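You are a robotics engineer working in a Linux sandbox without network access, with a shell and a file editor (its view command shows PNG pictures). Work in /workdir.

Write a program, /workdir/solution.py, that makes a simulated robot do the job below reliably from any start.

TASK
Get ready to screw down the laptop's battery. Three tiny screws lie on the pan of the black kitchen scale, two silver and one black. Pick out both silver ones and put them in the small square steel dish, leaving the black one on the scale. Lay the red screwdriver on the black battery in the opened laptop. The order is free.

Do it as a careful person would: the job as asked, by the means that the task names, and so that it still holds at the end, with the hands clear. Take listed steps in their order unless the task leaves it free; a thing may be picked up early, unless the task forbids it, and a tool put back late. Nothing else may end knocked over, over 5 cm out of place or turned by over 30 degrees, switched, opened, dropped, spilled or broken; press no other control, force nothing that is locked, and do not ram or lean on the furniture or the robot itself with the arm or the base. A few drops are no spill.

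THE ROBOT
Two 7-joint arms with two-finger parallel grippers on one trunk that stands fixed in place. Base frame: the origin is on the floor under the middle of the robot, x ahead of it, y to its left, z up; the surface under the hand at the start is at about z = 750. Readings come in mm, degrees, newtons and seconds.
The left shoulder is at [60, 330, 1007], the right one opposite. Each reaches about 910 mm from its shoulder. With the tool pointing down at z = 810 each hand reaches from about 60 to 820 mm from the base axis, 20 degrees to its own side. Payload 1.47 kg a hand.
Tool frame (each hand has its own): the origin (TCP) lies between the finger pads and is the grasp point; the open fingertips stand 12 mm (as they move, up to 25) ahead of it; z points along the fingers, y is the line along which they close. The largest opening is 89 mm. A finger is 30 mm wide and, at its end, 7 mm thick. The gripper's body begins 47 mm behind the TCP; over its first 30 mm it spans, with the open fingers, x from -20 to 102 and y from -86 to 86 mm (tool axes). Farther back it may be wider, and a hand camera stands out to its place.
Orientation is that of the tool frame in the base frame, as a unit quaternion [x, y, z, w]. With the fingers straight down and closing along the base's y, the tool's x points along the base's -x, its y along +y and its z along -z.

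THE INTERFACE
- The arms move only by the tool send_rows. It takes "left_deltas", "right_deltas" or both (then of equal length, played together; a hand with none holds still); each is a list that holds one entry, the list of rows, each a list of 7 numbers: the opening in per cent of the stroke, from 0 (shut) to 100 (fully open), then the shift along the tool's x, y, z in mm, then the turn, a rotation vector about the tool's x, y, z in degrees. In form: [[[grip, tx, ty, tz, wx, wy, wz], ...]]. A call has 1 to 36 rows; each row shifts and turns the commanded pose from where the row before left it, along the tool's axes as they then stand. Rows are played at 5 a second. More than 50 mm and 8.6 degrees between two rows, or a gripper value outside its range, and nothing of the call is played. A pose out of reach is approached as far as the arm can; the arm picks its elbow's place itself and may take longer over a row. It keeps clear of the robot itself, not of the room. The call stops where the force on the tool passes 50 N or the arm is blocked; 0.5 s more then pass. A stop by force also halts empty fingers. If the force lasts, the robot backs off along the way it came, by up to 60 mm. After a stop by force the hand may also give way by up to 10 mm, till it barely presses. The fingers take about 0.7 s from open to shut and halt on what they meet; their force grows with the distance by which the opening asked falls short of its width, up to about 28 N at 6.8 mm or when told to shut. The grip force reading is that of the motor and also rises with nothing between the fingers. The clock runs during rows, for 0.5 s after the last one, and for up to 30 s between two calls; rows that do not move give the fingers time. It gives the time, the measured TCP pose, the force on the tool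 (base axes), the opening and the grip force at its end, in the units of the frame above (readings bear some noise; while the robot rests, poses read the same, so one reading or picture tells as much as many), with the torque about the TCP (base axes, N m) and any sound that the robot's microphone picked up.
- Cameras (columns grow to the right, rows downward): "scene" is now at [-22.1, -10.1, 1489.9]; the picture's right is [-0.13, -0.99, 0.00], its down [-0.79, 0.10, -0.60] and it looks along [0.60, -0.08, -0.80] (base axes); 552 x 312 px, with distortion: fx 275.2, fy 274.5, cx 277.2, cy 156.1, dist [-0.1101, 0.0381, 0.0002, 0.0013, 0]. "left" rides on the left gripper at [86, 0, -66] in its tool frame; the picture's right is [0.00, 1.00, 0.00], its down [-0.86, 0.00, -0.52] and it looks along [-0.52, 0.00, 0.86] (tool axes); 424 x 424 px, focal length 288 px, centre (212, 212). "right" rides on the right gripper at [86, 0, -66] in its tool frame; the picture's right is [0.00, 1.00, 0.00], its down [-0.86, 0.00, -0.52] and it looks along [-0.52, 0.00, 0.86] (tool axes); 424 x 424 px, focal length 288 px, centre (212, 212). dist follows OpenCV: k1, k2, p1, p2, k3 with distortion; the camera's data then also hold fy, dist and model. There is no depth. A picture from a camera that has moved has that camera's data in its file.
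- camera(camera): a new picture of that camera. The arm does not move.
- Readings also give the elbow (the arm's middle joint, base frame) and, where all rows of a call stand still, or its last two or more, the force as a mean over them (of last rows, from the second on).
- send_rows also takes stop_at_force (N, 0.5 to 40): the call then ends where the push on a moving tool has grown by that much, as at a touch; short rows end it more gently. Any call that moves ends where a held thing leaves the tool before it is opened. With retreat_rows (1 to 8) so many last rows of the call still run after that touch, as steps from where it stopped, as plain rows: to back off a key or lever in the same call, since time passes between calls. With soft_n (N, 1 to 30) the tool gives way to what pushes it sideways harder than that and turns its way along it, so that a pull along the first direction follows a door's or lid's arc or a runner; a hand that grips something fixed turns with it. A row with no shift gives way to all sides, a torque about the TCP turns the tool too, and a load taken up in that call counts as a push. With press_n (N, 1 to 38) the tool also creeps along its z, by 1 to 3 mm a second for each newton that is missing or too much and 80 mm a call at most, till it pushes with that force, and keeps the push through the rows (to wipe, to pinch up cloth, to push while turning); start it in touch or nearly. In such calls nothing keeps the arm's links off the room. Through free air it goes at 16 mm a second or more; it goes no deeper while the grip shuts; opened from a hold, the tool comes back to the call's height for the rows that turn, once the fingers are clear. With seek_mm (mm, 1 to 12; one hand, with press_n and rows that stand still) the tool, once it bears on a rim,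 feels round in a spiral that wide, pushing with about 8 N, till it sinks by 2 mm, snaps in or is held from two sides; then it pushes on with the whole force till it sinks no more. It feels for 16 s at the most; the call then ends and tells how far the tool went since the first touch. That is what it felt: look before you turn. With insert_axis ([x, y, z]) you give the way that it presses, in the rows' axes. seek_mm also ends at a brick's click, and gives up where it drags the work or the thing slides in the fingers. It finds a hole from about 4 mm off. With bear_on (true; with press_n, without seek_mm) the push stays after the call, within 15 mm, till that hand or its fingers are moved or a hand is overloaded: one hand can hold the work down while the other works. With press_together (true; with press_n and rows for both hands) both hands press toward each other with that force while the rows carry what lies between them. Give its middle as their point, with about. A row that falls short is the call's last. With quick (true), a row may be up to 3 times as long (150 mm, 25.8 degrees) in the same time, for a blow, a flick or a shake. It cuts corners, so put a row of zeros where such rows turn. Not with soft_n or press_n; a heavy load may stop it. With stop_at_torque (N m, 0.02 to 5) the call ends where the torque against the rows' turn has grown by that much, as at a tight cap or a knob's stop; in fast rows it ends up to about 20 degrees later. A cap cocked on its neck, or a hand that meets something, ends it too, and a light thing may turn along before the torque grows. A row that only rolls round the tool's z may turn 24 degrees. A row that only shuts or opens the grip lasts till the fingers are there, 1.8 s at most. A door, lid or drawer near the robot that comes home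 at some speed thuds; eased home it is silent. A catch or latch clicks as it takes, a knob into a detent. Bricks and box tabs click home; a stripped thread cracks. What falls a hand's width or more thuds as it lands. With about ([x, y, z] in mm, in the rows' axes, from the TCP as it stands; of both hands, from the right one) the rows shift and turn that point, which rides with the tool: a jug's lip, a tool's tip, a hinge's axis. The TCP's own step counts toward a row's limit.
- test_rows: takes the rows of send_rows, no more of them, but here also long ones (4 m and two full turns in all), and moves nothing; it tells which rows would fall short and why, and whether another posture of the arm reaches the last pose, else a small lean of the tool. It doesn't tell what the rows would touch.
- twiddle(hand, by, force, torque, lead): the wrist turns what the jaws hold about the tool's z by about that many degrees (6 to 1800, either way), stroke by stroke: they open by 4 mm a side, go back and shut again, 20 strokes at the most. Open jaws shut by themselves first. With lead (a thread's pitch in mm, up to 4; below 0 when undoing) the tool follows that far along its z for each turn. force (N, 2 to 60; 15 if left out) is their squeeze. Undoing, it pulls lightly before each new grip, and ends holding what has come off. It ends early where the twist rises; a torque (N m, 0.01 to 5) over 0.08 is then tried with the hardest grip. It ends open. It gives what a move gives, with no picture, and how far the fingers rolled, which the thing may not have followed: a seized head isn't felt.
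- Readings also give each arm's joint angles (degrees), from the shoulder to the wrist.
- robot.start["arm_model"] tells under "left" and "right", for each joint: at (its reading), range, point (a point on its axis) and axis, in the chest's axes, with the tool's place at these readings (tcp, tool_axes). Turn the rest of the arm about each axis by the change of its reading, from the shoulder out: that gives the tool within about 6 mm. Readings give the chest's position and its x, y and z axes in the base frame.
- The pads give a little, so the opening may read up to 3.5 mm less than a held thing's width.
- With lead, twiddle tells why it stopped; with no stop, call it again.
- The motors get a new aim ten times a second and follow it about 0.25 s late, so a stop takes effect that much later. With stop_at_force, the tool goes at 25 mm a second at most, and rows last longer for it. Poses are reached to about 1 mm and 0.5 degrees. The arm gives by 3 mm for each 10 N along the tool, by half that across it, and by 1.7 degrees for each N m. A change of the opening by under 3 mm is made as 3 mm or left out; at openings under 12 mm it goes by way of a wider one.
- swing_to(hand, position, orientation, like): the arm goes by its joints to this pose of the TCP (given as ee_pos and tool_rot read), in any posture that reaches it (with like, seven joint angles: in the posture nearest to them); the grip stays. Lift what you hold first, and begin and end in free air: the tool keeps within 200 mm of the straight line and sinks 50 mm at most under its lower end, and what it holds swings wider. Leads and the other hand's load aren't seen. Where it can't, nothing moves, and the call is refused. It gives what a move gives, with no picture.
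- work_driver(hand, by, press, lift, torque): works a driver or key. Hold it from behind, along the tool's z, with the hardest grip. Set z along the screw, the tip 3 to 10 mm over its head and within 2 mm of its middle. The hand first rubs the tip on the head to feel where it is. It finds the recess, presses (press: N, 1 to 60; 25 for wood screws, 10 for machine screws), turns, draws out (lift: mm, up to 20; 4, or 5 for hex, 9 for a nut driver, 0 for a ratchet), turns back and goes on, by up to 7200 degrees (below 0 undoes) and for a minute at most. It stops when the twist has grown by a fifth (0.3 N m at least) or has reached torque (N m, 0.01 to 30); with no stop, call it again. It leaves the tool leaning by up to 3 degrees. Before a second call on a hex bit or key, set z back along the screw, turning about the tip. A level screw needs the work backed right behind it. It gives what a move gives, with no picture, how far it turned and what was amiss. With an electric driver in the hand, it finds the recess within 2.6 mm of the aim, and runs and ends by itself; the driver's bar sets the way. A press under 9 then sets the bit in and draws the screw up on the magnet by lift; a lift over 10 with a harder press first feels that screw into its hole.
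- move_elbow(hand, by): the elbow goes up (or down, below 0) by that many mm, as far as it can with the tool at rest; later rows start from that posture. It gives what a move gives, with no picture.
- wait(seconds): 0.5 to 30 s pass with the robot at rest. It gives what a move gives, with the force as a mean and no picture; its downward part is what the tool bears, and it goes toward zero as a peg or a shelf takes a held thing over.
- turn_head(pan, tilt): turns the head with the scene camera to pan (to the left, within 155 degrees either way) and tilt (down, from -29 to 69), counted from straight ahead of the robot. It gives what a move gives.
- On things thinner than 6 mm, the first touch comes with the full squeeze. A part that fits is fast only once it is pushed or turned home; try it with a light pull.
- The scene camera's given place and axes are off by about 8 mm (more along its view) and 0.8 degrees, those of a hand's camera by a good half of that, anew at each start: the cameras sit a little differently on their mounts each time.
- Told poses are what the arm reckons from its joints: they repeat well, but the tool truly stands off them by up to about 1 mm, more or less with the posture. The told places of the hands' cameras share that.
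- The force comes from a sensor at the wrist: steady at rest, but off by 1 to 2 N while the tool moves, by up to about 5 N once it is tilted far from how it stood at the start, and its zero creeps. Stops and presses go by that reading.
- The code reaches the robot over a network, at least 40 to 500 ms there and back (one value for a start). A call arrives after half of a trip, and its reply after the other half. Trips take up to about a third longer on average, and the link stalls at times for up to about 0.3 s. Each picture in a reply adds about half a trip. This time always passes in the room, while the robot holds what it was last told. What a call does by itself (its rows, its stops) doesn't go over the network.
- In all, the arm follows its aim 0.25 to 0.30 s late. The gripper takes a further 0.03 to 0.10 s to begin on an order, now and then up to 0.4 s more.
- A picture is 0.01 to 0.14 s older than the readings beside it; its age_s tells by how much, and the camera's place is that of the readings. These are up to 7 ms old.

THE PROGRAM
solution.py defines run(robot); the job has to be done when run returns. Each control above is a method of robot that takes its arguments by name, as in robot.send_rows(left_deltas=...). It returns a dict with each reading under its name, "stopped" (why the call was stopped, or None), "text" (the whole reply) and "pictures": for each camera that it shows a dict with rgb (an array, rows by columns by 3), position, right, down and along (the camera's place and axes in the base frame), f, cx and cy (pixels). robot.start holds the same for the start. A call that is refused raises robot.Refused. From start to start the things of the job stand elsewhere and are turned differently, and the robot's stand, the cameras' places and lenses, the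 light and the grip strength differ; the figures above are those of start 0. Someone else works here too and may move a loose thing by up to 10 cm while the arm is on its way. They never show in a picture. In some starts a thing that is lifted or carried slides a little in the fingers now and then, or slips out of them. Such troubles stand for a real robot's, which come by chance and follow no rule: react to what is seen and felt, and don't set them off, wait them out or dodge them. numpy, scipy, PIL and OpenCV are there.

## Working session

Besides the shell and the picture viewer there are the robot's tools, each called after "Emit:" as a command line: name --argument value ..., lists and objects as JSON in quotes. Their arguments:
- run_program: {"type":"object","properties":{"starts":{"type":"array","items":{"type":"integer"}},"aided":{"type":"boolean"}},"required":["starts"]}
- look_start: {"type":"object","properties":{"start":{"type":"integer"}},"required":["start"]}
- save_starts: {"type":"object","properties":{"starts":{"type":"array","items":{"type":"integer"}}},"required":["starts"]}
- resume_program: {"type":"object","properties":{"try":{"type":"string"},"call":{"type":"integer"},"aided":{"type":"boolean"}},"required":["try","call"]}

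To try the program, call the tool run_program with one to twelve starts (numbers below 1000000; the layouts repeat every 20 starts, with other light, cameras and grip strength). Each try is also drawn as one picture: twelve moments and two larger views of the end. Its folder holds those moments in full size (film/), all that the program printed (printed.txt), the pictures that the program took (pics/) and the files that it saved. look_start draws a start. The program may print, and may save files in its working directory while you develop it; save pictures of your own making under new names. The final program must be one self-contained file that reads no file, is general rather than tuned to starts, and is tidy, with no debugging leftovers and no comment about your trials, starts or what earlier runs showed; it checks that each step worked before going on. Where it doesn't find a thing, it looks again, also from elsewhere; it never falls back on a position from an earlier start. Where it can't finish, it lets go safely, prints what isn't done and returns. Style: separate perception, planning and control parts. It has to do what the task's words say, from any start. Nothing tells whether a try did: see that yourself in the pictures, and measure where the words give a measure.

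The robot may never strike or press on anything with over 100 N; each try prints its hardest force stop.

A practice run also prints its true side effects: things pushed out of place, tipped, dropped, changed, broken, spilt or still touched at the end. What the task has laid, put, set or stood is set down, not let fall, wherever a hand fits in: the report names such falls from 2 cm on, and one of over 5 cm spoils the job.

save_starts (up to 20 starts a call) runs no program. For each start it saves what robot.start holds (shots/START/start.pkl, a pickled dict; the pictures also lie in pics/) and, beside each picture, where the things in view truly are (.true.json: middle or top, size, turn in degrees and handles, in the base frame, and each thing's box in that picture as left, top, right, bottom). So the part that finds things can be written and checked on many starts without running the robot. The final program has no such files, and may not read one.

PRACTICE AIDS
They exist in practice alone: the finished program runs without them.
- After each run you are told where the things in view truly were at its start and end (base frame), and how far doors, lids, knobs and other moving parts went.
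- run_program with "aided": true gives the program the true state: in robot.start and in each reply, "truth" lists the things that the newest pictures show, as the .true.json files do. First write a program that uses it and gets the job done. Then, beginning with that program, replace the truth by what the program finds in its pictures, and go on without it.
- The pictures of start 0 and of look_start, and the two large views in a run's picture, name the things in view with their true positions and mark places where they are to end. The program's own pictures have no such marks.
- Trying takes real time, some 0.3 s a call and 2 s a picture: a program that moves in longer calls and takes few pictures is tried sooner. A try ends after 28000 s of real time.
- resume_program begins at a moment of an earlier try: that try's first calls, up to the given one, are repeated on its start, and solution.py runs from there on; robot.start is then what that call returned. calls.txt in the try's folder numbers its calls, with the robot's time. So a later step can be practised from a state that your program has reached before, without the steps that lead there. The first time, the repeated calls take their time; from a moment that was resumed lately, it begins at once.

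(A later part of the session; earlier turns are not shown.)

View /workdir/pics/scenes0.png

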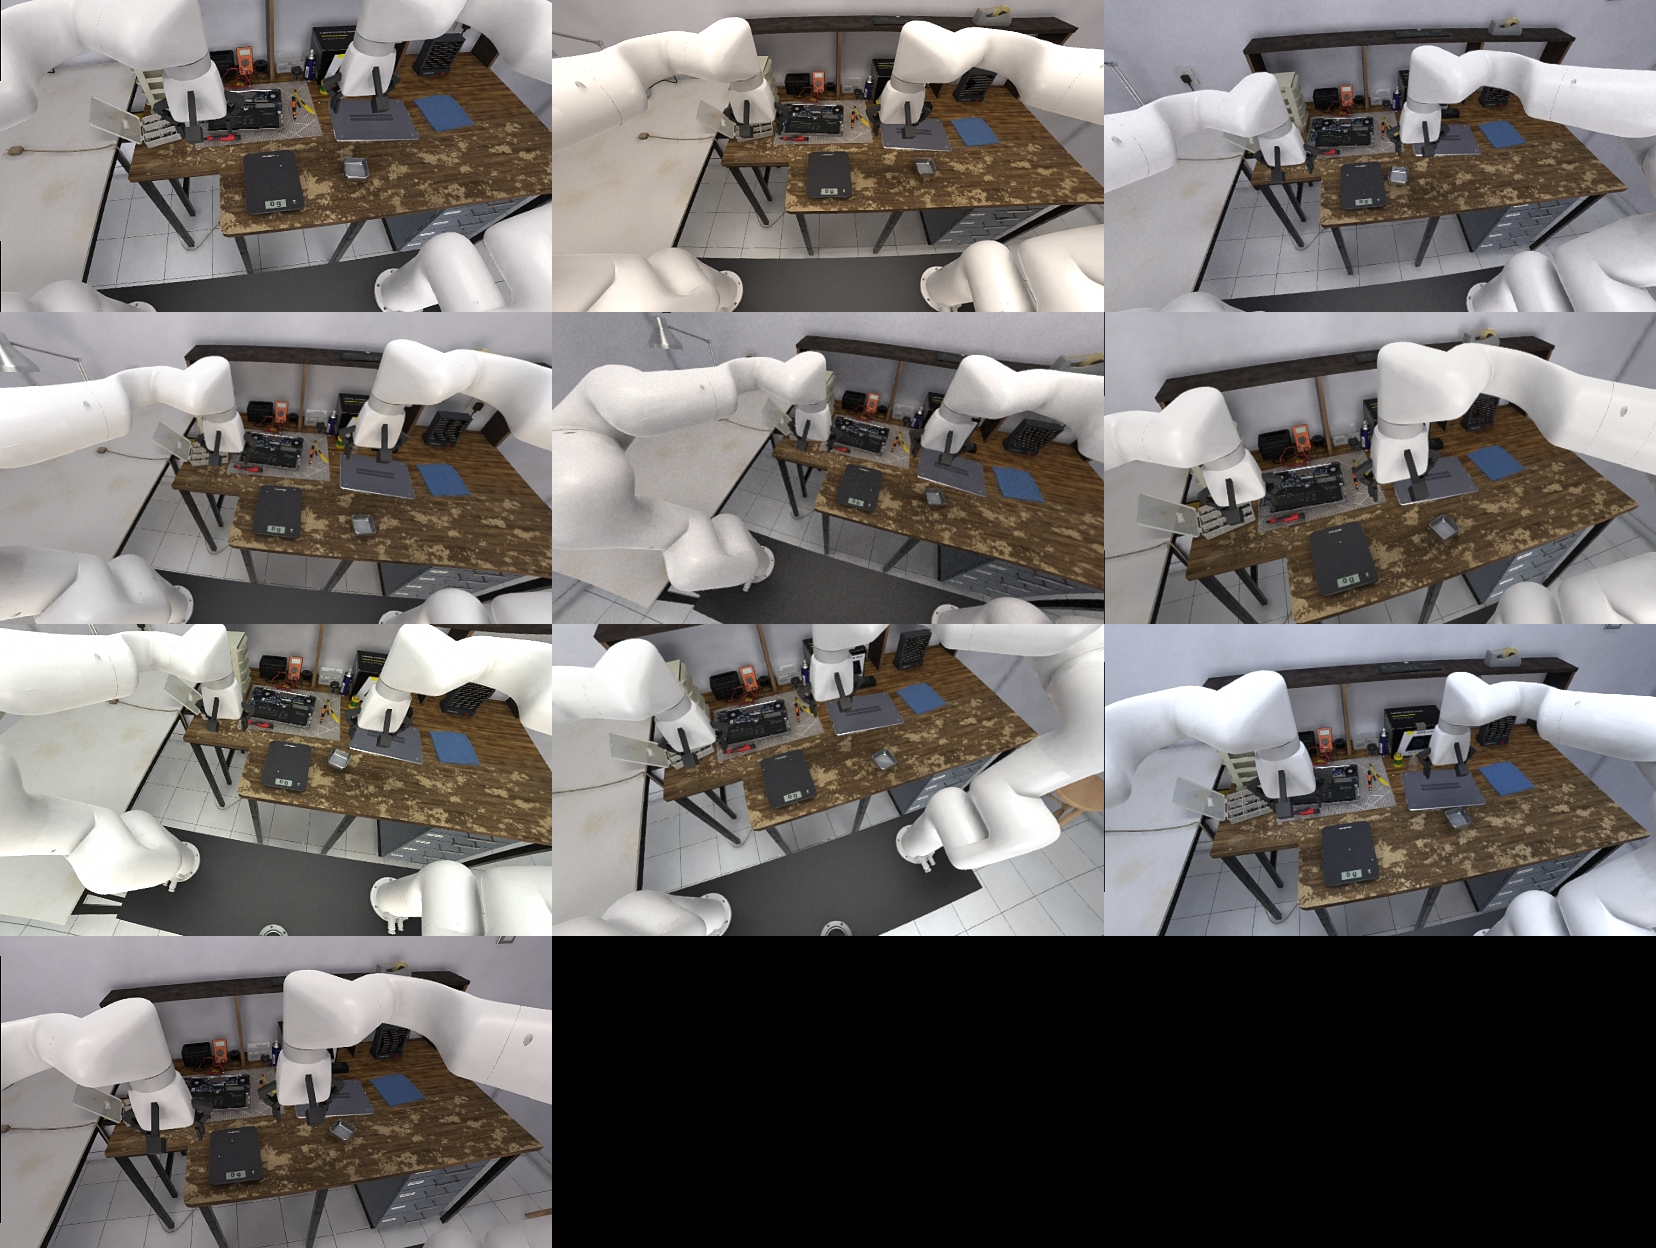

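View /workdir/pics/scenes1.png

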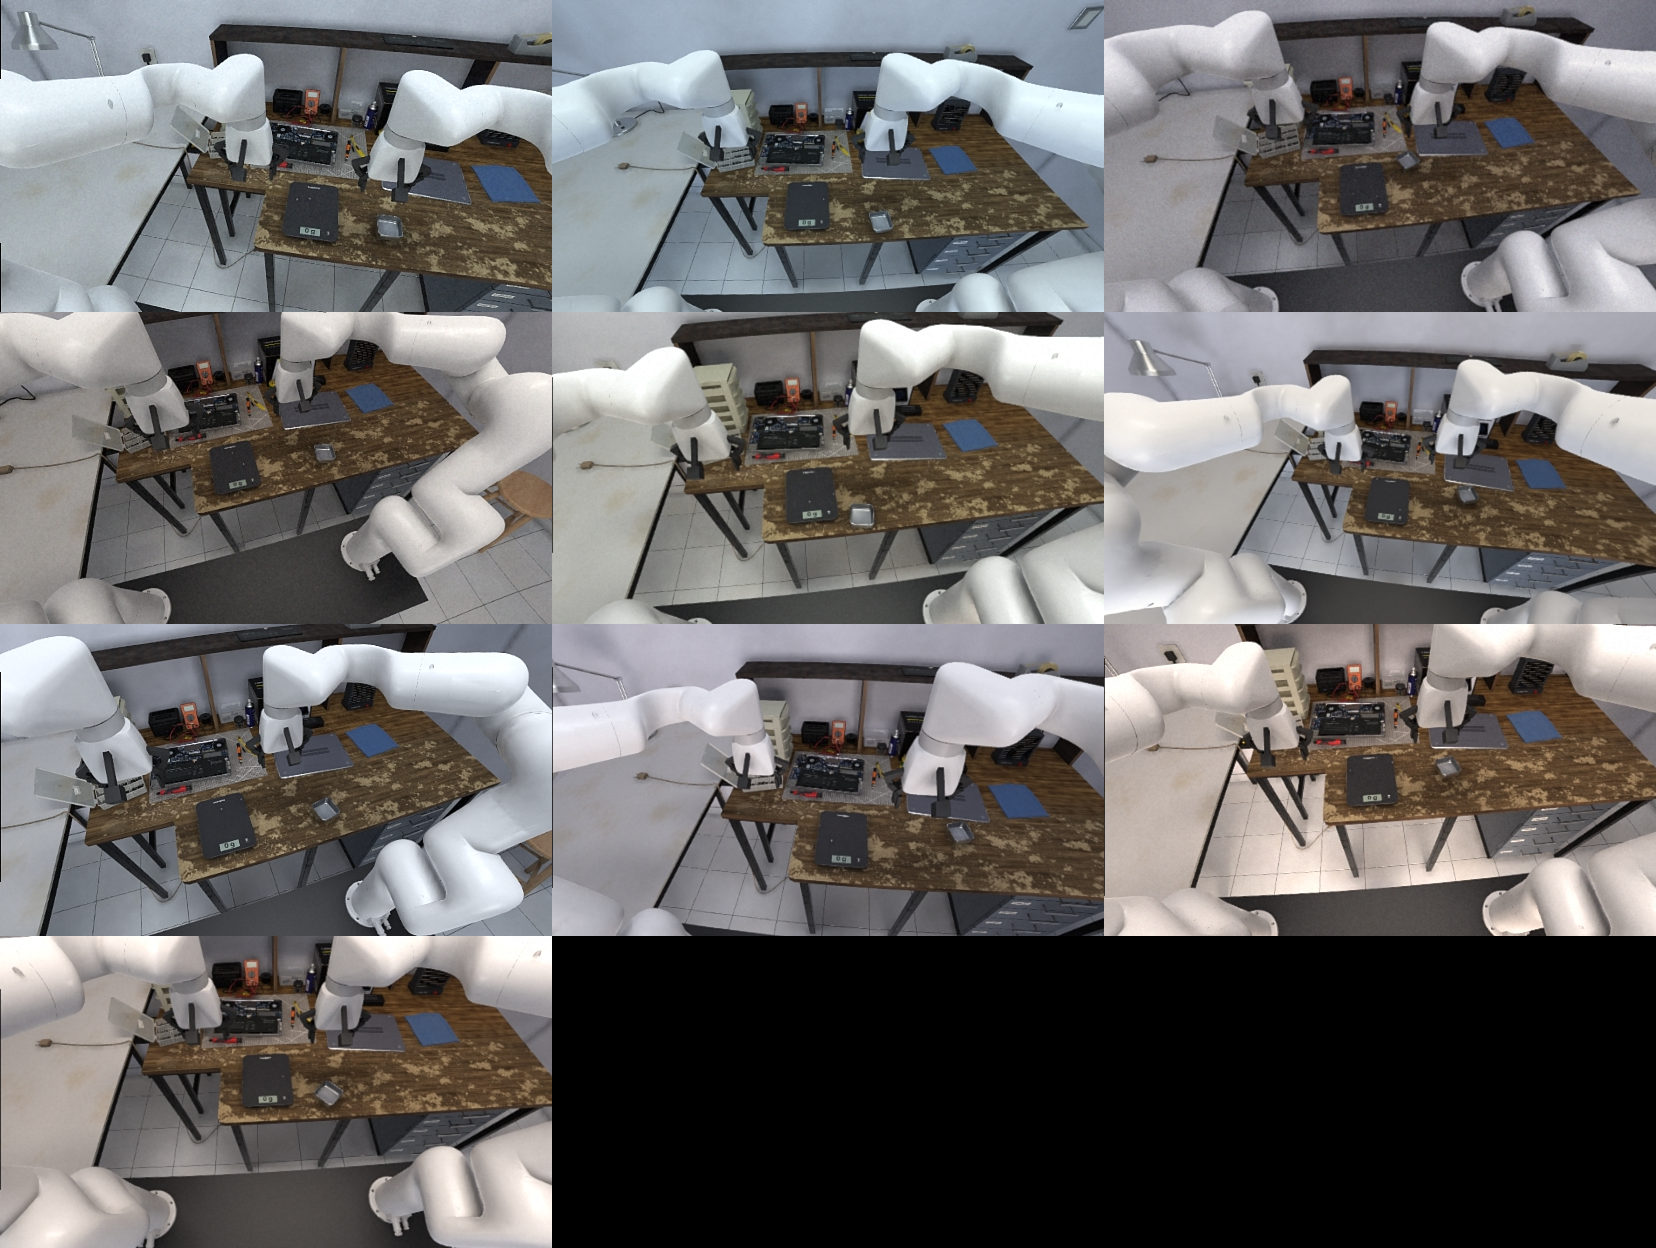

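```bash
cd /workdir; python3 -c "
from PIL import Image
for c in ['left','right']:
    W=Image.new('RGB',(424*4,424*3))
    for i in range(12):
        W.paste(Image.open(f'shots/{i}/pics/000_{c}.png'),(424*(i%4),424*(i//4)))
    W.save(f'pics/{c}0.png')
"
python3 - <<'E'
import json,glob
names={}
for f in glob.glob('/workdir/shots/*/pics/*.true.json'):
    for t in json.load(open(f))['things']:
        names.setdefault(t['name'],[]).append((f,t))
for n,v in names.items(): print(n,len(v),v[0])
E
```

```text
steel screw dish 60 ('/workdir/shots/3/pics/000_scene.true.json', {'name': 'steel screw dish', 'centre': [391.0, -259.0, 765.0], 'size': [75.0, 75.0, 30.0], 'yaw': -174.0, 'tilt': 0, 'foot_top_z': [750.0, 780.0], 'box': [350, 202, 376, 225]})
red precision screwdriver 60 ('/workdir/shots/3/pics/000_scene.true.json', {'name': 'red precision screwdriver', 'centre': [625.0, 224.0, 762.0], 'size': [128.0, 21.0, 21.0], 'yaw': -94.0, 'tilt': 0, 'foot_top_z': [751.0, 772.0], 'box': [233, 153, 258, 160]})
fitted laptop battery 60 ('/workdir/shots/3/pics/000_scene.true.json', {'name': 'fitted laptop battery', 'centre': [705.0, 119.0, 764.0], 'size': [264.0, 108.0, 6.0], 'yaw': -94.0, 'tilt': 0, 'foot_top_z': [761.0, 767.0], 'box': [240, 135, 299, 156]})
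kitchen scale 60 ('/workdir/shots/3/pics/000_scene.true.json', {'name': 'kitchen scale', 'centre': [430.0, 50.0, 759.0], 'size': [170.0, 220.0, 18.0], 'yaw': -90.0, 'tilt': 0, 'foot_top_z': [750.0, 768.0], 'box': [252, 173, 302, 226]})
kitchen scale tare button 60 ('/workdir/shots/3/pics/000_scene.true.json', {'name': 'kitchen scale tare button', 'centre': [344.0, -5.0, 769.0], 'handles': [[344.0, -5.0, 771.0]], 'moves': 'slides', 'axis': [0.0, 0.0, -1.0], 'now': -0.0, 'shut_open': [0.0, 2.0]})
red screwdriver's swivel cap 57 ('/workdir/shots/3/pics/000_scene.true.json', {'name': "red screwdriver's swivel cap", 'centre': [620.0, 149.0, 762.0], 'moves': 'turns', 'axis': [-0.07, -1.0, 0.0], 'pivot': [630.0, 288.0, 762.0], 'now': -0.0, 'shut_open': [0.0, 360.0]})
laptop bottom cover 27 ('/workdir/shots/3/pics/000_scene.true.json', {'name': 'laptop bottom cover', 'centre': [659.0, -357.0, 752.0], 'size': [309.0, 217.0, 4.0], 'yaw': -95.0, 'tilt': 0, 'foot_top_z': [750.0, 754.0], 'box': [340, 141, 415, 188]})
compartment screw box 18 ('/workdir/shots/3/pics/000_scene.true.json', {'name': 'compartment screw box', 'centre': [701.0, 401.0, 767.0], 'size': [172.0, 131.0, 34.0], 'yaw': -76.0, 'tilt': 0, 'foot_top_z': [750.0, 784.0], 'box': [188, 130, 228, 154]})
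laptop screen 9 ('/workdir/shots/3/pics/000_scene.true.json', {'name': 'laptop screen', 'centre': [758.0, 129.0, 754.0], 'handles': [[649.0, 137.0, 754.0]], 'moves': 'turns', 'axis': [-0.07, -1.0, 0.0], 'pivot': [865.0, 121.0, 755.0], 'now': -0.0, 'shut_open': [0.0, 130.0], 'box': [233, 150, 300, 160]})
opened laptop 9 ('/workdir/shots/3/pics/000_scene.true.json', {'name': 'opened laptop', 'centre': [758.0, 129.0, 762.0], 'size': [314.0, 218.0, 12.0], 'yaw': -94.0, 'tilt': 0, 'foot_top_z': [757.0, 768.0], 'box': [231, 119, 304, 159]})
bit holder cover 6 ('/workdir/shots/8/pics/000_scene.true.json', {'name': 'bit holder cover', 'centre': [809.0, -327.0, 794.0], 'size': [43.0, 43.0, 88.0], 'yaw': -90.0, 'tilt': 0, 'foot_top_z': [750.0, 838.0], 'box': [304, 127, 314, 143]})
orange screwdriver 21 ('/workdir/shots/8/pics/000_scene.true.json', {'name': 'orange screwdriver', 'centre': [728.0, -120.0, 758.0], 'size': [105.0, 16.0, 16.0], 'yaw': -7.0, 'tilt': 3, 'foot_top_z': [747.0, 768.0], 'box': [264, 150, 268, 170]})
loose rubber foot 12 ('/workdir/shots/8/pics/000_scene.true.json', {'name': 'loose rubber foot', 'centre': [766.0, -145.0, 753.0], 'size': [32.0, 6.0, 4.0], 'yaw': 10.0, 'tilt': 0, 'foot_top_z': [751.0, 755.0]})
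cleaning toothbrush 9 ('/workdir/shots/8/pics/000_scene.true.json', {'name': 'cleaning toothbrush', 'centre': [779.0, -161.0, 758.0], 'size': [155.0, 20.0, 14.0], 'yaw': 20.0, 'tilt': 0, 'foot_top_z': [751.0, 765.0], 'box': [265, 139, 285, 162]})
screwdriver bit holder 3 ('/workdir/shots/8/pics/000_scene.true.json', {'name': 'screwdriver bit holder', 'centre': [830.0, -263.0, 777.0], 'size': [41.0, 41.0, 55.0], 'yaw': -90.0, 'tilt': 0, 'foot_top_z': [750.0, 805.0], 'box': [289, 130, 298, 145]})
orange screwdriver's swivel cap 6 ('/workdir/shots/8/pics/000_scene.true.json', {'name': "orange screwdriver's swivel cap", 'centre': [791.0, -128.0, 761.0], 'moves': 'turns', 'axis': [0.99, -0.13, 0.05], 'pivot': [676.0, -113.0, 755.0], 'now': 0.0, 'shut_open': [0.0, 360.0]})
screw box lid 18 ('/workdir/shots/5/pics/000_scene.true.json', {'name': 'screw box lid', 'centre': [665.0, 445.0, 855.0], 'handles': [[653.0, 491.0, 928.0]], 'moves': 'turns', 'axis': [-0.97, -0.24, 0.0], 'pivot': [679.0, 389.0, 783.0], 'now': 125.6, 'shut_open': [0.0, 185.0], 'box': [33, 182, 96, 225]})
large hinge plate 6 ('/workdir/shots/5/pics/000_scene.true.json', {'name': 'large hinge plate', 'centre': [676.0, 353.0, 754.0], 'size': [32.0, 16.0, 2.0], 'yaw': -73.0, 'tilt': 3, 'foot_top_z': [752.0, 756.0], 'box': [104, 211, 114, 217]})
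port board 12 ('/workdir/shots/5/pics/000_scene.true.json', {'name': 'port board', 'centre': [672.0, 370.0, 755.0], 'size': [18.0, 10.0, 3.0], 'yaw': 25.0, 'tilt': 14, 'foot_top_z': [752.0, 758.0]})
small coin cell 6 ('/workdir/shots/5/pics/000_scene.true.json', {'name': 'small coin cell', 'centre': [692.0, 374.0, 754.0], 'size': [16.0, 16.0, 3.0], 'yaw': -76.0, 'tilt': 0, 'foot_top_z': [752.0, 755.0]})
fourth tower drawer 3 ('/workdir/shots/5/pics/000_scene.true.json', {'name': 'fourth tower drawer', 'centre': [853.0, 272.0, 918.0], 'handles': [[853.0, 204.0, 943.0]], 'moves': 'slides', 'axis': [0.0, -1.0, 0.0], 'now': 0.0, 'shut_open': [0.0, 105.0], 'box': [95, 121, 138, 155]})
narrow hinge plate 3 ('/workdir/shots/17/pics/000_scene.true.json', {'name': 'narrow hinge plate', 'centre': [752.0, 395.0, 753.0], 'size': [20.0, 12.0, 2.0], 'yaw': -87.0, 'tilt': 0, 'foot_top_z': [752.0, 754.0]})
large coin cell 3 ('/workdir/shots/17/pics/000_scene.true.json', {'name': 'large coin cell', 'centre': [772.0, 405.0, 754.0], 'size': [18.0, 18.0, 3.0], 'yaw': -75.0, 'tilt': 0, 'foot_top_z': [752.0, 755.0]})
dark-wired power jack 3 ('/workdir/shots/17/pics/000_scene.true.json', {'name': 'dark-wired power jack', 'centre': [774.0, 423.0, 756.0], 'size': [27.0, 10.0, 8.0], 'yaw': 14.0, 'tilt': 0, 'foot_top_z': [752.0, 760.0]})
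pink-wired power jack 3 ('/workdir/shots/17/pics/000_scene.true.json', {'name': 'pink-wired power jack', 'centre': [774.0, 433.0, 756.0], 'size': [27.0, 10.0, 8.0], 'yaw': -1.0, 'tilt': 0, 'foot_top_z': [752.0, 760.0]})
woven work mat 3 ('/workdir/shots/7/pics/000_scene.true.json', {'name': 'woven work mat', 'centre': [757.0, 23.0, 751.0], 'size': [452.0, 313.0, 1.0], 'yaw': -90.0, 'tilt': 0, 'foot_top_z': [750.0, 751.0], 'box': [161, 66, 273, 138]})
```

View /workdir/pics/left0.png

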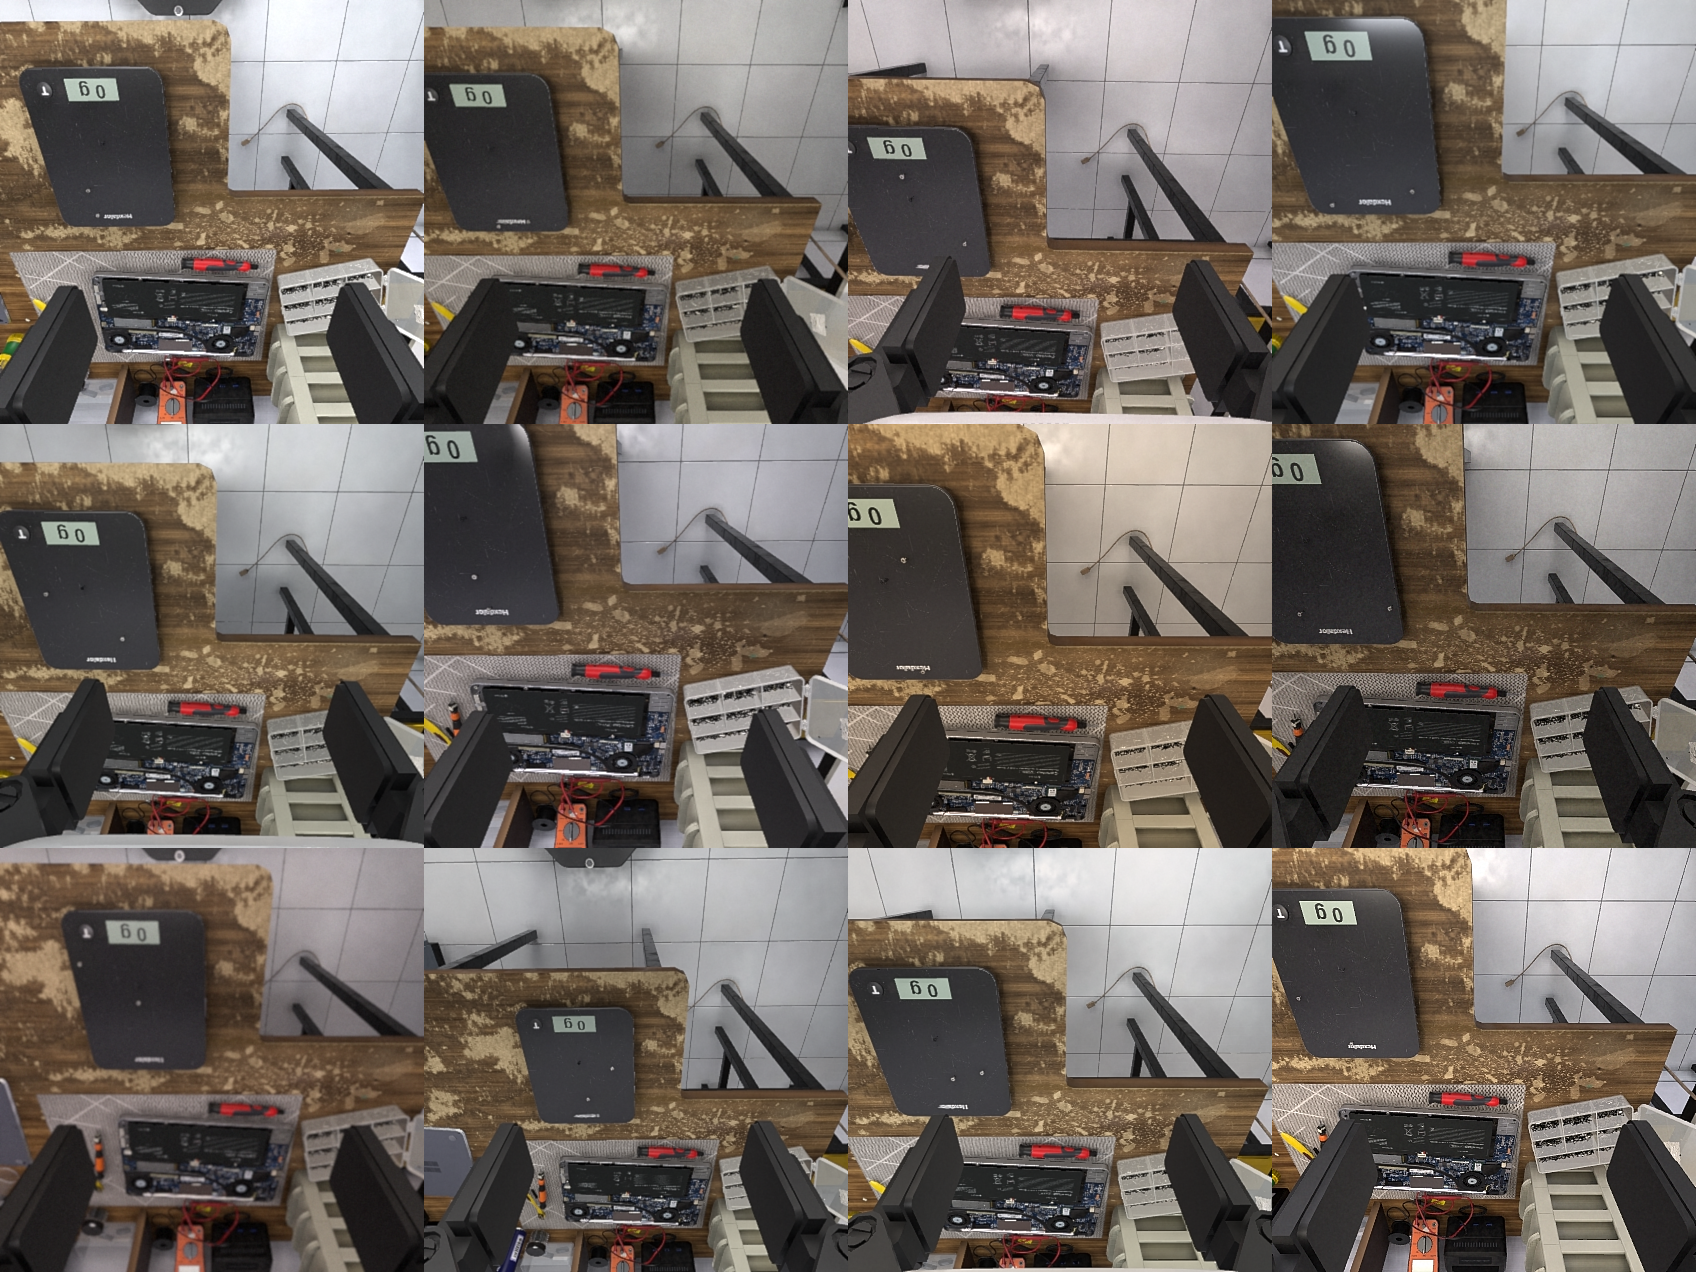

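```bash
cd /workdir; python3 - <<'E'
import pickle,numpy as np
from scipy.spatial.transform import Rotation as R
for s in range(20):
    d=pickle.load(open(f'shots/{s}/start.pkl','rb'))
    out=[]
    for h in ['left','right']:
        p=d['pictures'][h]; Rt=R.from_quat(d[h+'_tool_rot']).as_matrix()
        out.append((np.round(Rt.T@(p['position']-d[h+'_ee_pos']),1),np.round(Rt.T@p['along'],2),np.round(Rt.T@p['right'],2), p['f'],p.get('dist')))
    print(s,*out[0],'|',*out[1][:2], d['left_gripper_width'])
E
cat > solution.py <<'E'
import numpy as np, pickle
from scipy.spatial.transform import Rotation as Rot

def down(yaw=0.0):
    return Rot.from_euler('z', yaw, degrees=True) * Rot.from_quat([0,1,0,0])

class Arm:
    def __init__(s, robot, hand):
        s.robot=robot; s.hand=hand; s.last=robot.start; s.grip=100
    @property
    def pos(s): return np.array(s.last[s.hand+'_ee_pos'],float)
    @property
    def rot(s): return Rot.from_quat(s.last[s.hand+'_tool_rot'])
    def rows(s,p,r,grip,step=40):
        p0,r0=s.pos,s.rot
        rv=(r0.inv()*r).as_rotvec(degrees=True)
        n=max(1,int(np.ceil(max(np.linalg.norm(p-p0)/step,np.linalg.norm(rv)/8))))
        rows=[]
        for i in range(n):
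            ri=r0*Rot.from_rotvec(rv*i/n,degrees=True)
            rows.append([grip,*ri.inv().apply((p-p0)/n),*(rv/n)])
        return [[float(v) for v in x] for x in rows]
    def send(s,rows,**k):
        s.last=s.robot.send_rows(**{s.hand+'_deltas':[rows]},**k)
        L=s.last
        print(s.hand,'t',L['time'],'pos',L[s.hand+'_ee_pos'],'F',L[s.hand+'_wrist_force'],'w',L[s.hand+'_gripper_width'],L[s.hand+'_grasp_force'],L['stopped'],list(L['pictures']))
        return L
    def move(s,p,r=None,grip=None,step=40,**k):
        if grip is not None: s.grip=grip
        print('aim',np.round(p,1))
        return s.send(s.rows(np.array(p,float),s.rot if r is None else r,s.grip,step),**k)

def run(robot):
    T={t['name']:t for t in robot.start['truth']}
    sc=np.array(T['kitchen scale']['centre'])
    R=Arm(robot,'right'); L=Arm(robot,'left')
    L.move([420,330,1050],down())
    print(L.last['text'])
    R.move([sc[0],sc[1],950],down())
    r=robot.camera(camera='right'); print(r['text']); print(r.get('truth'))
    R.move([sc[0]+40,sc[1],860],down())
    r=robot.camera(camera='right'); print(r.get('truth'))
    R.move([sc[0]+70,sc[1],810],down())
    r=robot.camera(camera='right'); print(r.get('truth'))
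    for g in (50,20,10,0):
        R.move([sc[0]+70,sc[1],810],down(),grip=g)
        R.send([[g,0,0,0,0,0,0]]*3)
        r=robot.camera(camera='right')
    R.move([sc[0],sc[1],810],down())
    r=robot.camera(camera='right'); print(r.get('truth'))
    print(R.last['text'])
E
```

```text
0 [ 87.2   0.4 -66.7] [-0.52 -0.    0.86] [0. 1. 0.] 287.9 None | [ 86.3   0.4 -66.3] [-0.52 -0.    0.86] 88.8
1 [ 87.4   0.3 -66.4] [-0.52 -0.    0.86] [-0.  1. -0.] 287.9 None | [ 86.6   0.4 -66.5] [-0.52 -0.    0.86] 88.8
2 [ 86.4  -1.  -66.4] [-0.52 -0.    0.86] [-0.  1. -0.] 287.9 None | [ 87.    0.1 -66.6] [-0.52 -0.    0.86] 88.9
3 [ 87.4  -0.5 -66.8] [-0.52  0.    0.86] [0. 1. 0.] 287.9 None | [ 86.7   0.4 -66.4] [-0.52 -0.    0.86] 88.8
4 [ 87.2  -0.7 -66.6] [-0.52 -0.    0.86] [0. 1. 0.] 287.9 None | [ 86.6   0.  -66.3] [-0.52 -0.    0.86] 88.8
5 [ 86.1   0.5 -66.4] [-0.52  0.    0.85] [ 0.  1. -0.] 287.9 None | [ 85.6  -0.3 -66.2] [-0.52  0.    0.85] 88.9
6 [ 85.5  -1.  -66.5] [-0.52  0.    0.86] [ 0.  1. -0.] 287.9 None | [ 86.5  -0.5 -66.4] [-0.52 -0.    0.86] 88.8
7 [ 86.8  -0.3 -66.3] [-0.52 -0.    0.86] [0. 1. 0.] 287.9 None | [ 86.9  -0.2 -66.2] [-0.52 -0.    0.86] 88.8
8 [ 86.5  -0.8 -66.2] [-0.52  0.    0.86] [ 0.  1. -0.] 287.9 None | [ 87.   -0.1 -66.3] [-0.52  0.    0.86] 88.7
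9 [ 86.8  -0.3 -66.7] [-0.52  0.    0.86] [ 0.  1. -0.] 287.9 None | [ 86.6   0.3 -66.3] [-0.52  0.    0.86] 88.9
10 [ 87.   -0.4 -66.1] [-0.52  0.    0.86] [-0.  1. -0.] 287.9 None | [ 86.8   0.  -66.3] [-0.52  0.    0.86] 88.7
11 [ 85.6  -0.5 -66.7] [-0.52  0.    0.86] [0. 1. 0.] 287.9 None | [ 86.5  -0.4 -66.5] [-0.52 -0.    0.86] 88.7
12 [ 86.1  -0.8 -66.6] [-0.52  0.    0.86] [-0.  1. -0.] 287.9 None | [ 86.9  -0.4 -66.5] [-0.52  0.    0.86] 88.8
13 [ 85.7   0.7 -66.6] [-0.52 -0.    0.86] [-0.  1.  0.] 287.9 None | [ 86.   -0.4 -66.3] [-0.52 -0.    0.86] 88.7
14 [ 85.3   0.2 -66.5] [-0.52 -0.    0.86] [-0.  1.  0.] 287.9 None | [ 86.1  -0.4 -66.4] [-0.52 -0.    0.86] 88.7
15 [ 87.3   0.1 -66.6] [-0.52 -0.    0.86] [-0.  1. -0.] 287.9 None | [ 86.7   0.5 -66.3] [-0.52 -0.    0.86] 88.8
16 [ 86.2  -0.7 -66.4] [-0.52 -0.    0.86] [-0.  1. -0.] 287.9 None | [ 86.6  -0.3 -66.6] [-0.52 -0.    0.86] 88.8
17 [ 87.2  -0.4 -66.4] [-0.52  0.    0.86] [-0.  1. -0.] 287.9 None | [ 87.    0.4 -66.2] [-0.52  0.    0.86] 88.8
18 [ 87.4  -0.4 -66.4] [-0.52 -0.    0.86] [-0.  1.  0.] 287.9 None | [ 86.9   0.3 -66.3] [-0.52  0.    0.86] 88.7
19 [ 87.2   0.8 -66.6] [-0.52 -0.    0.86] [-0.  1.  0.] 287.9 None | [ 86.1   0.8 -66.5] [-0.52 -0.    0.86] 88.8
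```

Emit:
run_program --starts '[0]' --aided true

```text
start 0: the program ran to its end; ended at 21 s after 21 calls; force stops 0; side effects: none; picture: runs/002_start0/film.png
truly, at the start (base frame, mm): steel screw dish middle [434.0, -318.0, 765.0], turned 171.0 degrees; red precision screwdriver middle [625.0, 124.0, 762.0], turned -94.0 degrees; fitted laptop battery middle [705.0, 19.0, 764.0], turned -94.0 degrees; kitchen scale tare button middle [344.0, -105.0, 769.0], slid to -0.0 (shut 0.0, open 2.0); kitchen scale middle [430.0, -50.0, 759.0], turned -90.0 degrees; red screwdriver's swivel cap middle [620.0, 49.0, 762.0], turned to -0.0 degrees (shut 0.0, open 360.0); laptop bottom cover middle [659.0, -457.0, 752.0], turned -95.0 degrees; orange screwdriver middle [728.0, -170.0, 758.0], turned -7.0 degrees
truly, at the end (base frame, mm): steel screw dish middle [434.0, -318.0, 765.0], turned 171.0 degrees; battery screw middle [475.0, -83.0, 771.0], turned 118.0 degrees; red precision screwdriver middle [625.0, 124.0, 762.0], turned -94.0 degrees; fitted laptop battery middle [705.0, 19.0, 764.0], turned -94.0 degrees; odd black screw middle [408.0, -50.0, 771.0], turned -90.0 degrees; kitchen scale middle [430.0, -50.0, 759.0], turned -90.0 degrees; kitchen scale tare button middle [344.0, -105.0, 769.0], slid to -0.0 (shut 0.0, open 2.0); red screwdriver's swivel cap middle [620.0, 49.0, 762.0], turned to -0.0 degrees (shut 0.0, open 360.0); woven work mat middle [756.0, -27.0, 751.0], turned -90.0 degrees; screw box lid middle [665.0, 445.0, 855.0], turned to 125.6 degrees (shut 0.0, open 185.0); foil-wrapped SSD middle [764.0, -62.0, 764.0], turned -95.0 degrees; laptop screen middle [758.0, 29.0, 754.0], turned to -0.0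 degrees (shut 0.0, open 130.0); opened laptop middle [758.0, 29.0, 762.0], turned -94.0 degrees; right laptop fan middle [812.0, -98.0, 766.0], turned to 0.0 degrees (shut 0.0, open 360.0); cleaning toothbrush middle [779.0, -211.0, 758.0], turned 20.0 degrees; compartment screw box middle [701.0, 301.0, 767.0], turned -76.0 degrees
truly, parts that move: kitchen scale tare button slides from 0 (shut) to 2 (open) mm: -0 at the start, -0 to -0 on the way, -0 at the end; red screwdriver's swivel cap turns from 0 (shut) to 360 (open) degrees: -0 at the start, -0 to -0 on the way, -0 at the end; screw box lid turns from 0 (shut) to 185 (open) degrees: 125.6 at the start, 125.6 to 125.6 on the way, 125.6 at the end; laptop screen turns from 0 (shut) to 130 (open) degrees: -0 at the start, -0 to -0 on the way, -0 at the end; right laptop fan turns from 0 (shut) to 360 (open) degrees: 0 at the start, 0 to 0 on the way, 0 at the end; orange screwdriver's swivel cap turns from 0 (shut) to 360 (open) degrees: 0 at the start, 0 to 0 on the way, 0 at the end
ton', 'centre': [344.0, -105.0, 769.0], 'handles': [[344.0, -105.0, 771.0]], 'moves': 'slides', 'axis': [0.0, 0.0, -1.0], 'now': -0.0, 'shut_open': [0.0, 2.0]}, {'name': "red screwdriver's swivel cap", 'centre': [620.0, 49.0, 762.0], 'moves': 'turns', 'axis': [-0.07, -1.0, 0.0], 'pivot': [630.0, 188.0, 762.0], 'now': -0.0, 'shut_open': [0.0, 360.0]}, {'name': 'woven work mat', 'centre': [756.0, -27.0, 751.0], 'size': [452.0, 313.0, 1.0], 'yaw': -90.0, 'tilt': 0, 'foot_top_z': [750.0, 751.0]}, {'name': 'screw box lid', 'centre': [665.0, 445.0, 855.0], 'handles': [[653.0, 491.0, 928.0]], 'moves': 'turns', 'axis': [-0.97, -0.24, 0.0], 'pivot': [679.0, 389.0, 783.0], 'now': 125.6, 'shut_open': [0.0, 185.0]}, {'name': 'foil-wrapped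 SSD', 'centre': [764.0, -62.0, 764.0], 'size': [80.0, 22.0, 3.0], 'yaw': -95.0, 'tilt': 0, 'foot_top_z': [763.0, 766.0]}, {'name': 'laptop screen', 'centre': [758.0, 29.0, 754.0], 'handles': [[649.0, 37.0, 754.0]], 'moves': 'turns', 'axis': [-0.07, -1.0, 0.0], 'pivot': [865.0, 21.0, 755.0], 'now': -0.0, 'shut_open': [0.0, 130.0]}, {'name': 'orange screwdriver', 'centre': [728.0, -170.0, 758.0], 'size': [105.0, 16.0, 16.0], 'yaw': -7.0, 'tilt': 3, 'foot_top_z': [747.0, 768.0]}, {'name': 'opened laptop', 'centre': [758.0, 29.0, 762.0], 'size': [314.0, 218.0, 12.0], 'yaw': -94.0, 'tilt': 0, 'foot_top_z': [757.0, 768.0]}, {'name': 'right laptop fan', 'centre': [812.0, -98.0, 766.0], 'moves': 'turns', 'axis': [0.0, 0.0, 1.0], 'pivot': [812.0, -98.0, 765.0], 'now': 0.0, 'shut_open': [0.0, 360.0]}, {'name': 'cleaning toothbrush', 'centre': [779.0, -211.0, 758.0], 'size': [155.0, 20.0, 14.0], 'yaw': 20.0, 'tilt': 0, 'foot_top_z': [751.0, 765.0]}]
time: 20.4
left_ee_pos: [420.4, 330.4, 1049.7]
left_tool_rot: [0.0, 1.0, 0.0, 0.0]
left_wrist_force: [0.1, -0.2, 0.0]
left_wrist_torque: [0.02, 0.03, 0.01]
left_gripper_width: 88.8
left_grasp_force: 0.0
left_joint angles: [37.5, -27.5, -30.0, 125.6, -13.6, 79.0, -167.0]
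left_elbow: [-0.0, 409.1, 1288.1]
right_ee_pos: [430.2, -50.2, 809.8]
right_tool_rot: [0.002, 1.0, 0.001, -0.003]
right_wrist_force: [0.9, 0.6, -0.6]
right_wrist_torque: [-0.08, 0.13, 0.0]
right_gripper_width: 0.0
right_grasp_force: 22.9
right_joint angles: [152.9, -31.6, -113.7, 126.7, -40.4, 47.3, -114.2]
right_elbow: [234.9, -366.0, 1245.1]
right joints allow a turn about the tool's z of: [300.0, -70.0]
chest position: [0.1, -0.1, 1007.1]
chest axes: [[1.0, 0.0, 0.0], [0.0, 1.0, 0.0], [0.0, 0.0, 1.0]]
head pan, tilt: [-7.2, 52.9]
```

```bash
cd /workdir; ls runs/002_start0 runs/002_start0/pics; cut -c1-260 runs/002_start0/printed.txt | grep -v "^\(left\|right\)_\|chest\|head" ; grep -o "{'name': '[a-z ]*screw',[^}]*}" runs/002_start0/printed.txt; cat runs/002_start0/calls.txt | cut -c1-200
```

```text
runs/002_start0:
calls.txt
film
film.png
pics
printed.txt
solution.py

runs/002_start0/pics:
000_left.json
000_left.png
000_right.json
000_right.png
000_scene.json
000_scene.png
003_right.json
003_right.png
006_right.json
006_right.png
008_right.json
008_right.png
011_right.json
011_right.png
015_right.json
015_right.png
018_right.json
018_right.png
022_right.json
022_right.png
024_right.json
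024_right.png
aim [ 420  330 1050]
left t 2.1 pos [420.5, 330.9, 1049.6] F [0.3, 0.1, -0.5] w 88.8 0.0 None []
time: 2.1
left joints allow a turn about the tool's z of: [70.0, -360.0]
aim [430. -50. 950.]
right t 4.0 pos [430.2, -50.5, 950.1] F [0.5, 0.1, -0.1] w 88.8 0.1 None []
taken
[{'name': 'steel screw dish', 'centre': [434.0, -318.0, 765.0], 'size': [75.0, 75.0, 30.0], 'yaw': 171.0, 'tilt': 0, 'foot_top_z': [750.0, 780.0]}, {'name': 'red precision screwdriver', 'centre': [625.0, 124.0, 762.0], 'size': [128.0, 21.0, 21.0], 'yaw': -94.0
aim [470. -50. 860.]
right t 5.6 pos [470.1, -48.4, 860.0] F [0.3, 0.3, -0.3] w 88.8 0.2 None []
[{'name': 'battery screw', 'centre': [516.0, -78.0, 771.0], 'size': [5.0, 5.0, 5.0], 'yaw': 143.0, 'tilt': 0, 'foot_top_z': [768.0, 773.0]}, {'name': 'steel screw dish', 'centre': [434.0, -318.0, 765.0], 'size': [75.0, 75.0, 30.0], 'yaw': 171.0, 'tilt': 0, 'fo
aim [500. -50. 810.]
right t 7.0 pos [500.1, -49.5, 810.5] F [0.3, -0.1, 0.1] w 88.8 0.1 None []
[{'name': 'battery screw', 'centre': [516.0, -78.0, 771.0], 'size': [5.0, 5.0, 5.0], 'yaw': 143.0, 'tilt': 0, 'foot_top_z': [768.0, 773.0]}, {'name': 'steel screw dish', 'centre': [434.0, -318.0, 765.0], 'size': [75.0, 75.0, 30.0], 'yaw': 171.0, 'tilt': 0, 'fo
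aim [500. -50. 810.]
right t 8.7 pos [500.1, -50.6, 810.0] F [0.4, 0.6, -0.3] w 44.5 0.1 None []
right t 10.0 pos [500.1, -50.6, 810.0] F [0.1, 0.4, 0.2] w 44.5 0.0 None []
aim [500. -50. 810.]
right t 11.7 pos [500.2, -50.6, 810.0] F [-0.1, 0.6, -0.1] w 18.5 0.0 None []
right t 13.0 pos [500.2, -50.6, 810.0] F [-0.2, 0.5, 0.0] w 18.5 0.0 None []
aim [500. -50. 810.]
right t 14.6 pos [500.2, -49.5, 810.1] F [0.2, 0.8, -0.3] w 8.5 0.0 None []
right t 15.9 pos [500.2, -49.5, 810.1] F [0.2, 0.6, -0.2] w 8.5 0.2 None []
aim [500. -50. 810.]
right t 17.6 pos [499.3, -50.1, 810.1] F [0.4, 0.6, -0.4] w 0.0 22.6 None []
right t 18.9 pos [499.3, -50.1, 810.0] F [0.4, 0.5, -0.1] w 0.0 23.3 None []
aim [430. -50. 810.]
right t 20.4 pos [430.2, -50.2, 809.8] F [0.9, 0.6, -0.6] w 0.0 22.9 None []
[{'name': 'steel screw dish', 'centre': [434.0, -318.0, 765.0], 'size': [75.0, 75.0, 30.0], 'yaw': 171.0, 'tilt': 0, 'foot_top_z': [750.0, 780.0]}, {'name': 'battery screw', 'centre': [475.0, -83.0, 771.0], 'size': [5.0, 5.0, 5.0], 'yaw': 118.0, 'tilt': 0, 'fo
time: 20.4
right joints allow a turn about the tool's z of: [300.0, -70.0]
{'name': 'battery screw', 'centre': [516.0, -78.0, 771.0], 'size': [5.0, 5.0, 5.0], 'yaw': 143.0, 'tilt': 0, 'foot_top_z': [768.0, 773.0]}
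{'name': 'battery screw', 'centre': [475.0, -83.0, 771.0], 'size': [5.0, 5.0, 5.0], 'yaw': 118.0, 'tilt': 0, 'foot_top_z': [768.0, 773.0]}
{'name': 'odd black screw', 'centre': [408.0, -50.0, 771.0], 'size': [5.0, 5.0, 5.0], 'yaw': -90.0, 'tilt': 0, 'foot_top_z': [768.0, 773.0]}
{'name': 'battery screw', 'centre': [516.0, -78.0, 771.0], 'size': [5.0, 5.0, 5.0], 'yaw': 143.0, 'tilt': 0, 'foot_top_z': [768.0, 773.0]}
{'name': 'battery screw', 'centre': [475.0, -83.0, 771.0], 'size': [5.0, 5.0, 5.0], 'yaw': 118.0, 'tilt': 0, 'foot_top_z': [768.0, 773.0]}
{'name': 'odd black screw', 'centre': [408.0, -50.0, 771.0], 'size': [5.0, 5.0, 5.0], 'yaw': -90.0, 'tilt': 0, 'foot_top_z': [768.0, 773.0]}
{'name': 'battery screw', 'centre': [475.0, -83.0, 771.0], 'size': [5.0, 5.0, 5.0], 'yaw': 118.0, 'tilt': 0, 'foot_top_z': [768.0, 773.0]}
{'name': 'odd black screw', 'centre': [408.0, -50.0, 771.0], 'size': [5.0, 5.0, 5.0], 'yaw': -90.0, 'tilt': 0, 'foot_top_z': [768.0, 773.0]}
1 2.1 s send_rows
2 4.0 s send_rows
3 4.1 s camera
4 5.6 s send_rows
5 5.8 s camera
6 7.0 s send_rows
7 7.1 s camera
8 8.7 s send_rows
9 10.0 s send_rows
10 10.1 s camera
11 11.7 s send_rows
12 13.0 s send_rows
13 13.1 s camera
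14 14.6 s send_rows
15 15.9 s send_rows
16 16.1 s camera
17 17.6 s send_rows
18 18.9 s send_rows
19 19.1 s camera
20 20.4 s send_rows
21 20.6 s camera
```

View /workdir/runs/002_start0/film.png

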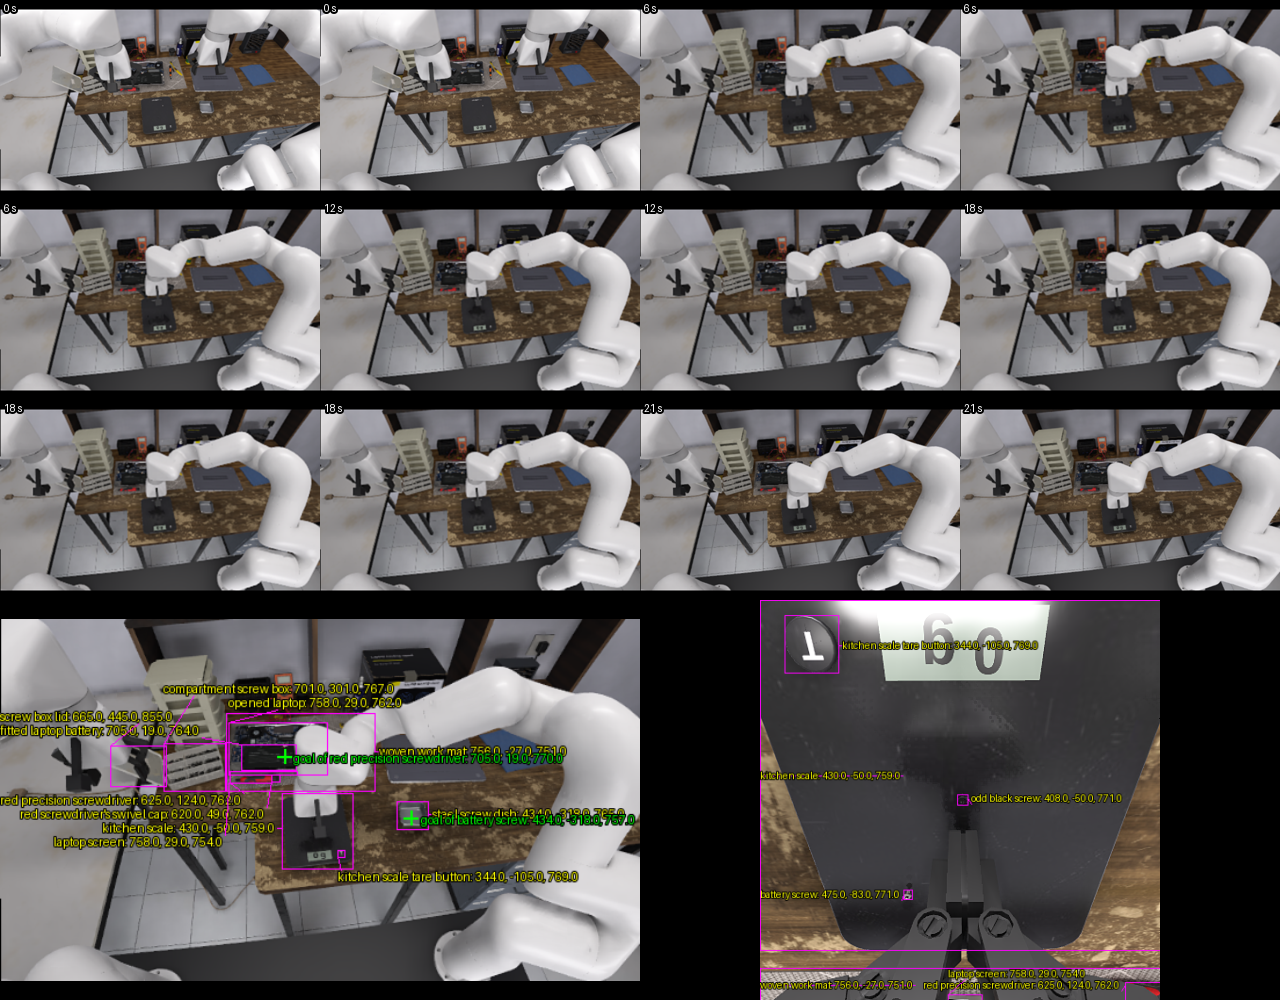

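```bash
cd /workdir; cat > mont.py <<'E'
import sys,glob
from PIL import Image, ImageDraw
def mont(files,out,cols=4,scale=1.0):
    ims=[Image.open(f).convert('RGB') for f in files]
    w=int(max(i.width for i in ims)*scale); h=int(max(i.height for i in ims)*scale)
    W=Image.new('RGB',(w*min(cols,len(ims)),h*((len(ims)+cols-1)//cols)))
    for k,(i,f) in enumerate(zip(ims,files)):
        i=i.resize((int(i.width*scale),int(i.height*scale)),Image.LANCZOS)
        ImageDraw.Draw(i).text((2,2),'/'.join(f.split('/')[-3:]).replace('pics/',''),fill=(255,255,0))
        W.paste(i,(w*(k%cols),h*(k//cols)))
    W.save(out)
if __name__=='__main__':
    mont(sys.argv[4:],sys.argv[1],int(sys.argv[2]),float(sys.argv[3]))
E
python3 mont.py pics/a.png 4 1 $(ls runs/002_start0/pics/*right.png | tail -8)
python3 - <<'E'
from PIL import Image
i=Image.open('/workdir/runs/002_start0/pics/008_right.png')
i.crop((100,0,260,320)).resize((640,1280),Image.BICUBIC).save('/workdir/pics/b.png')
E
```

```text
(no output)
```

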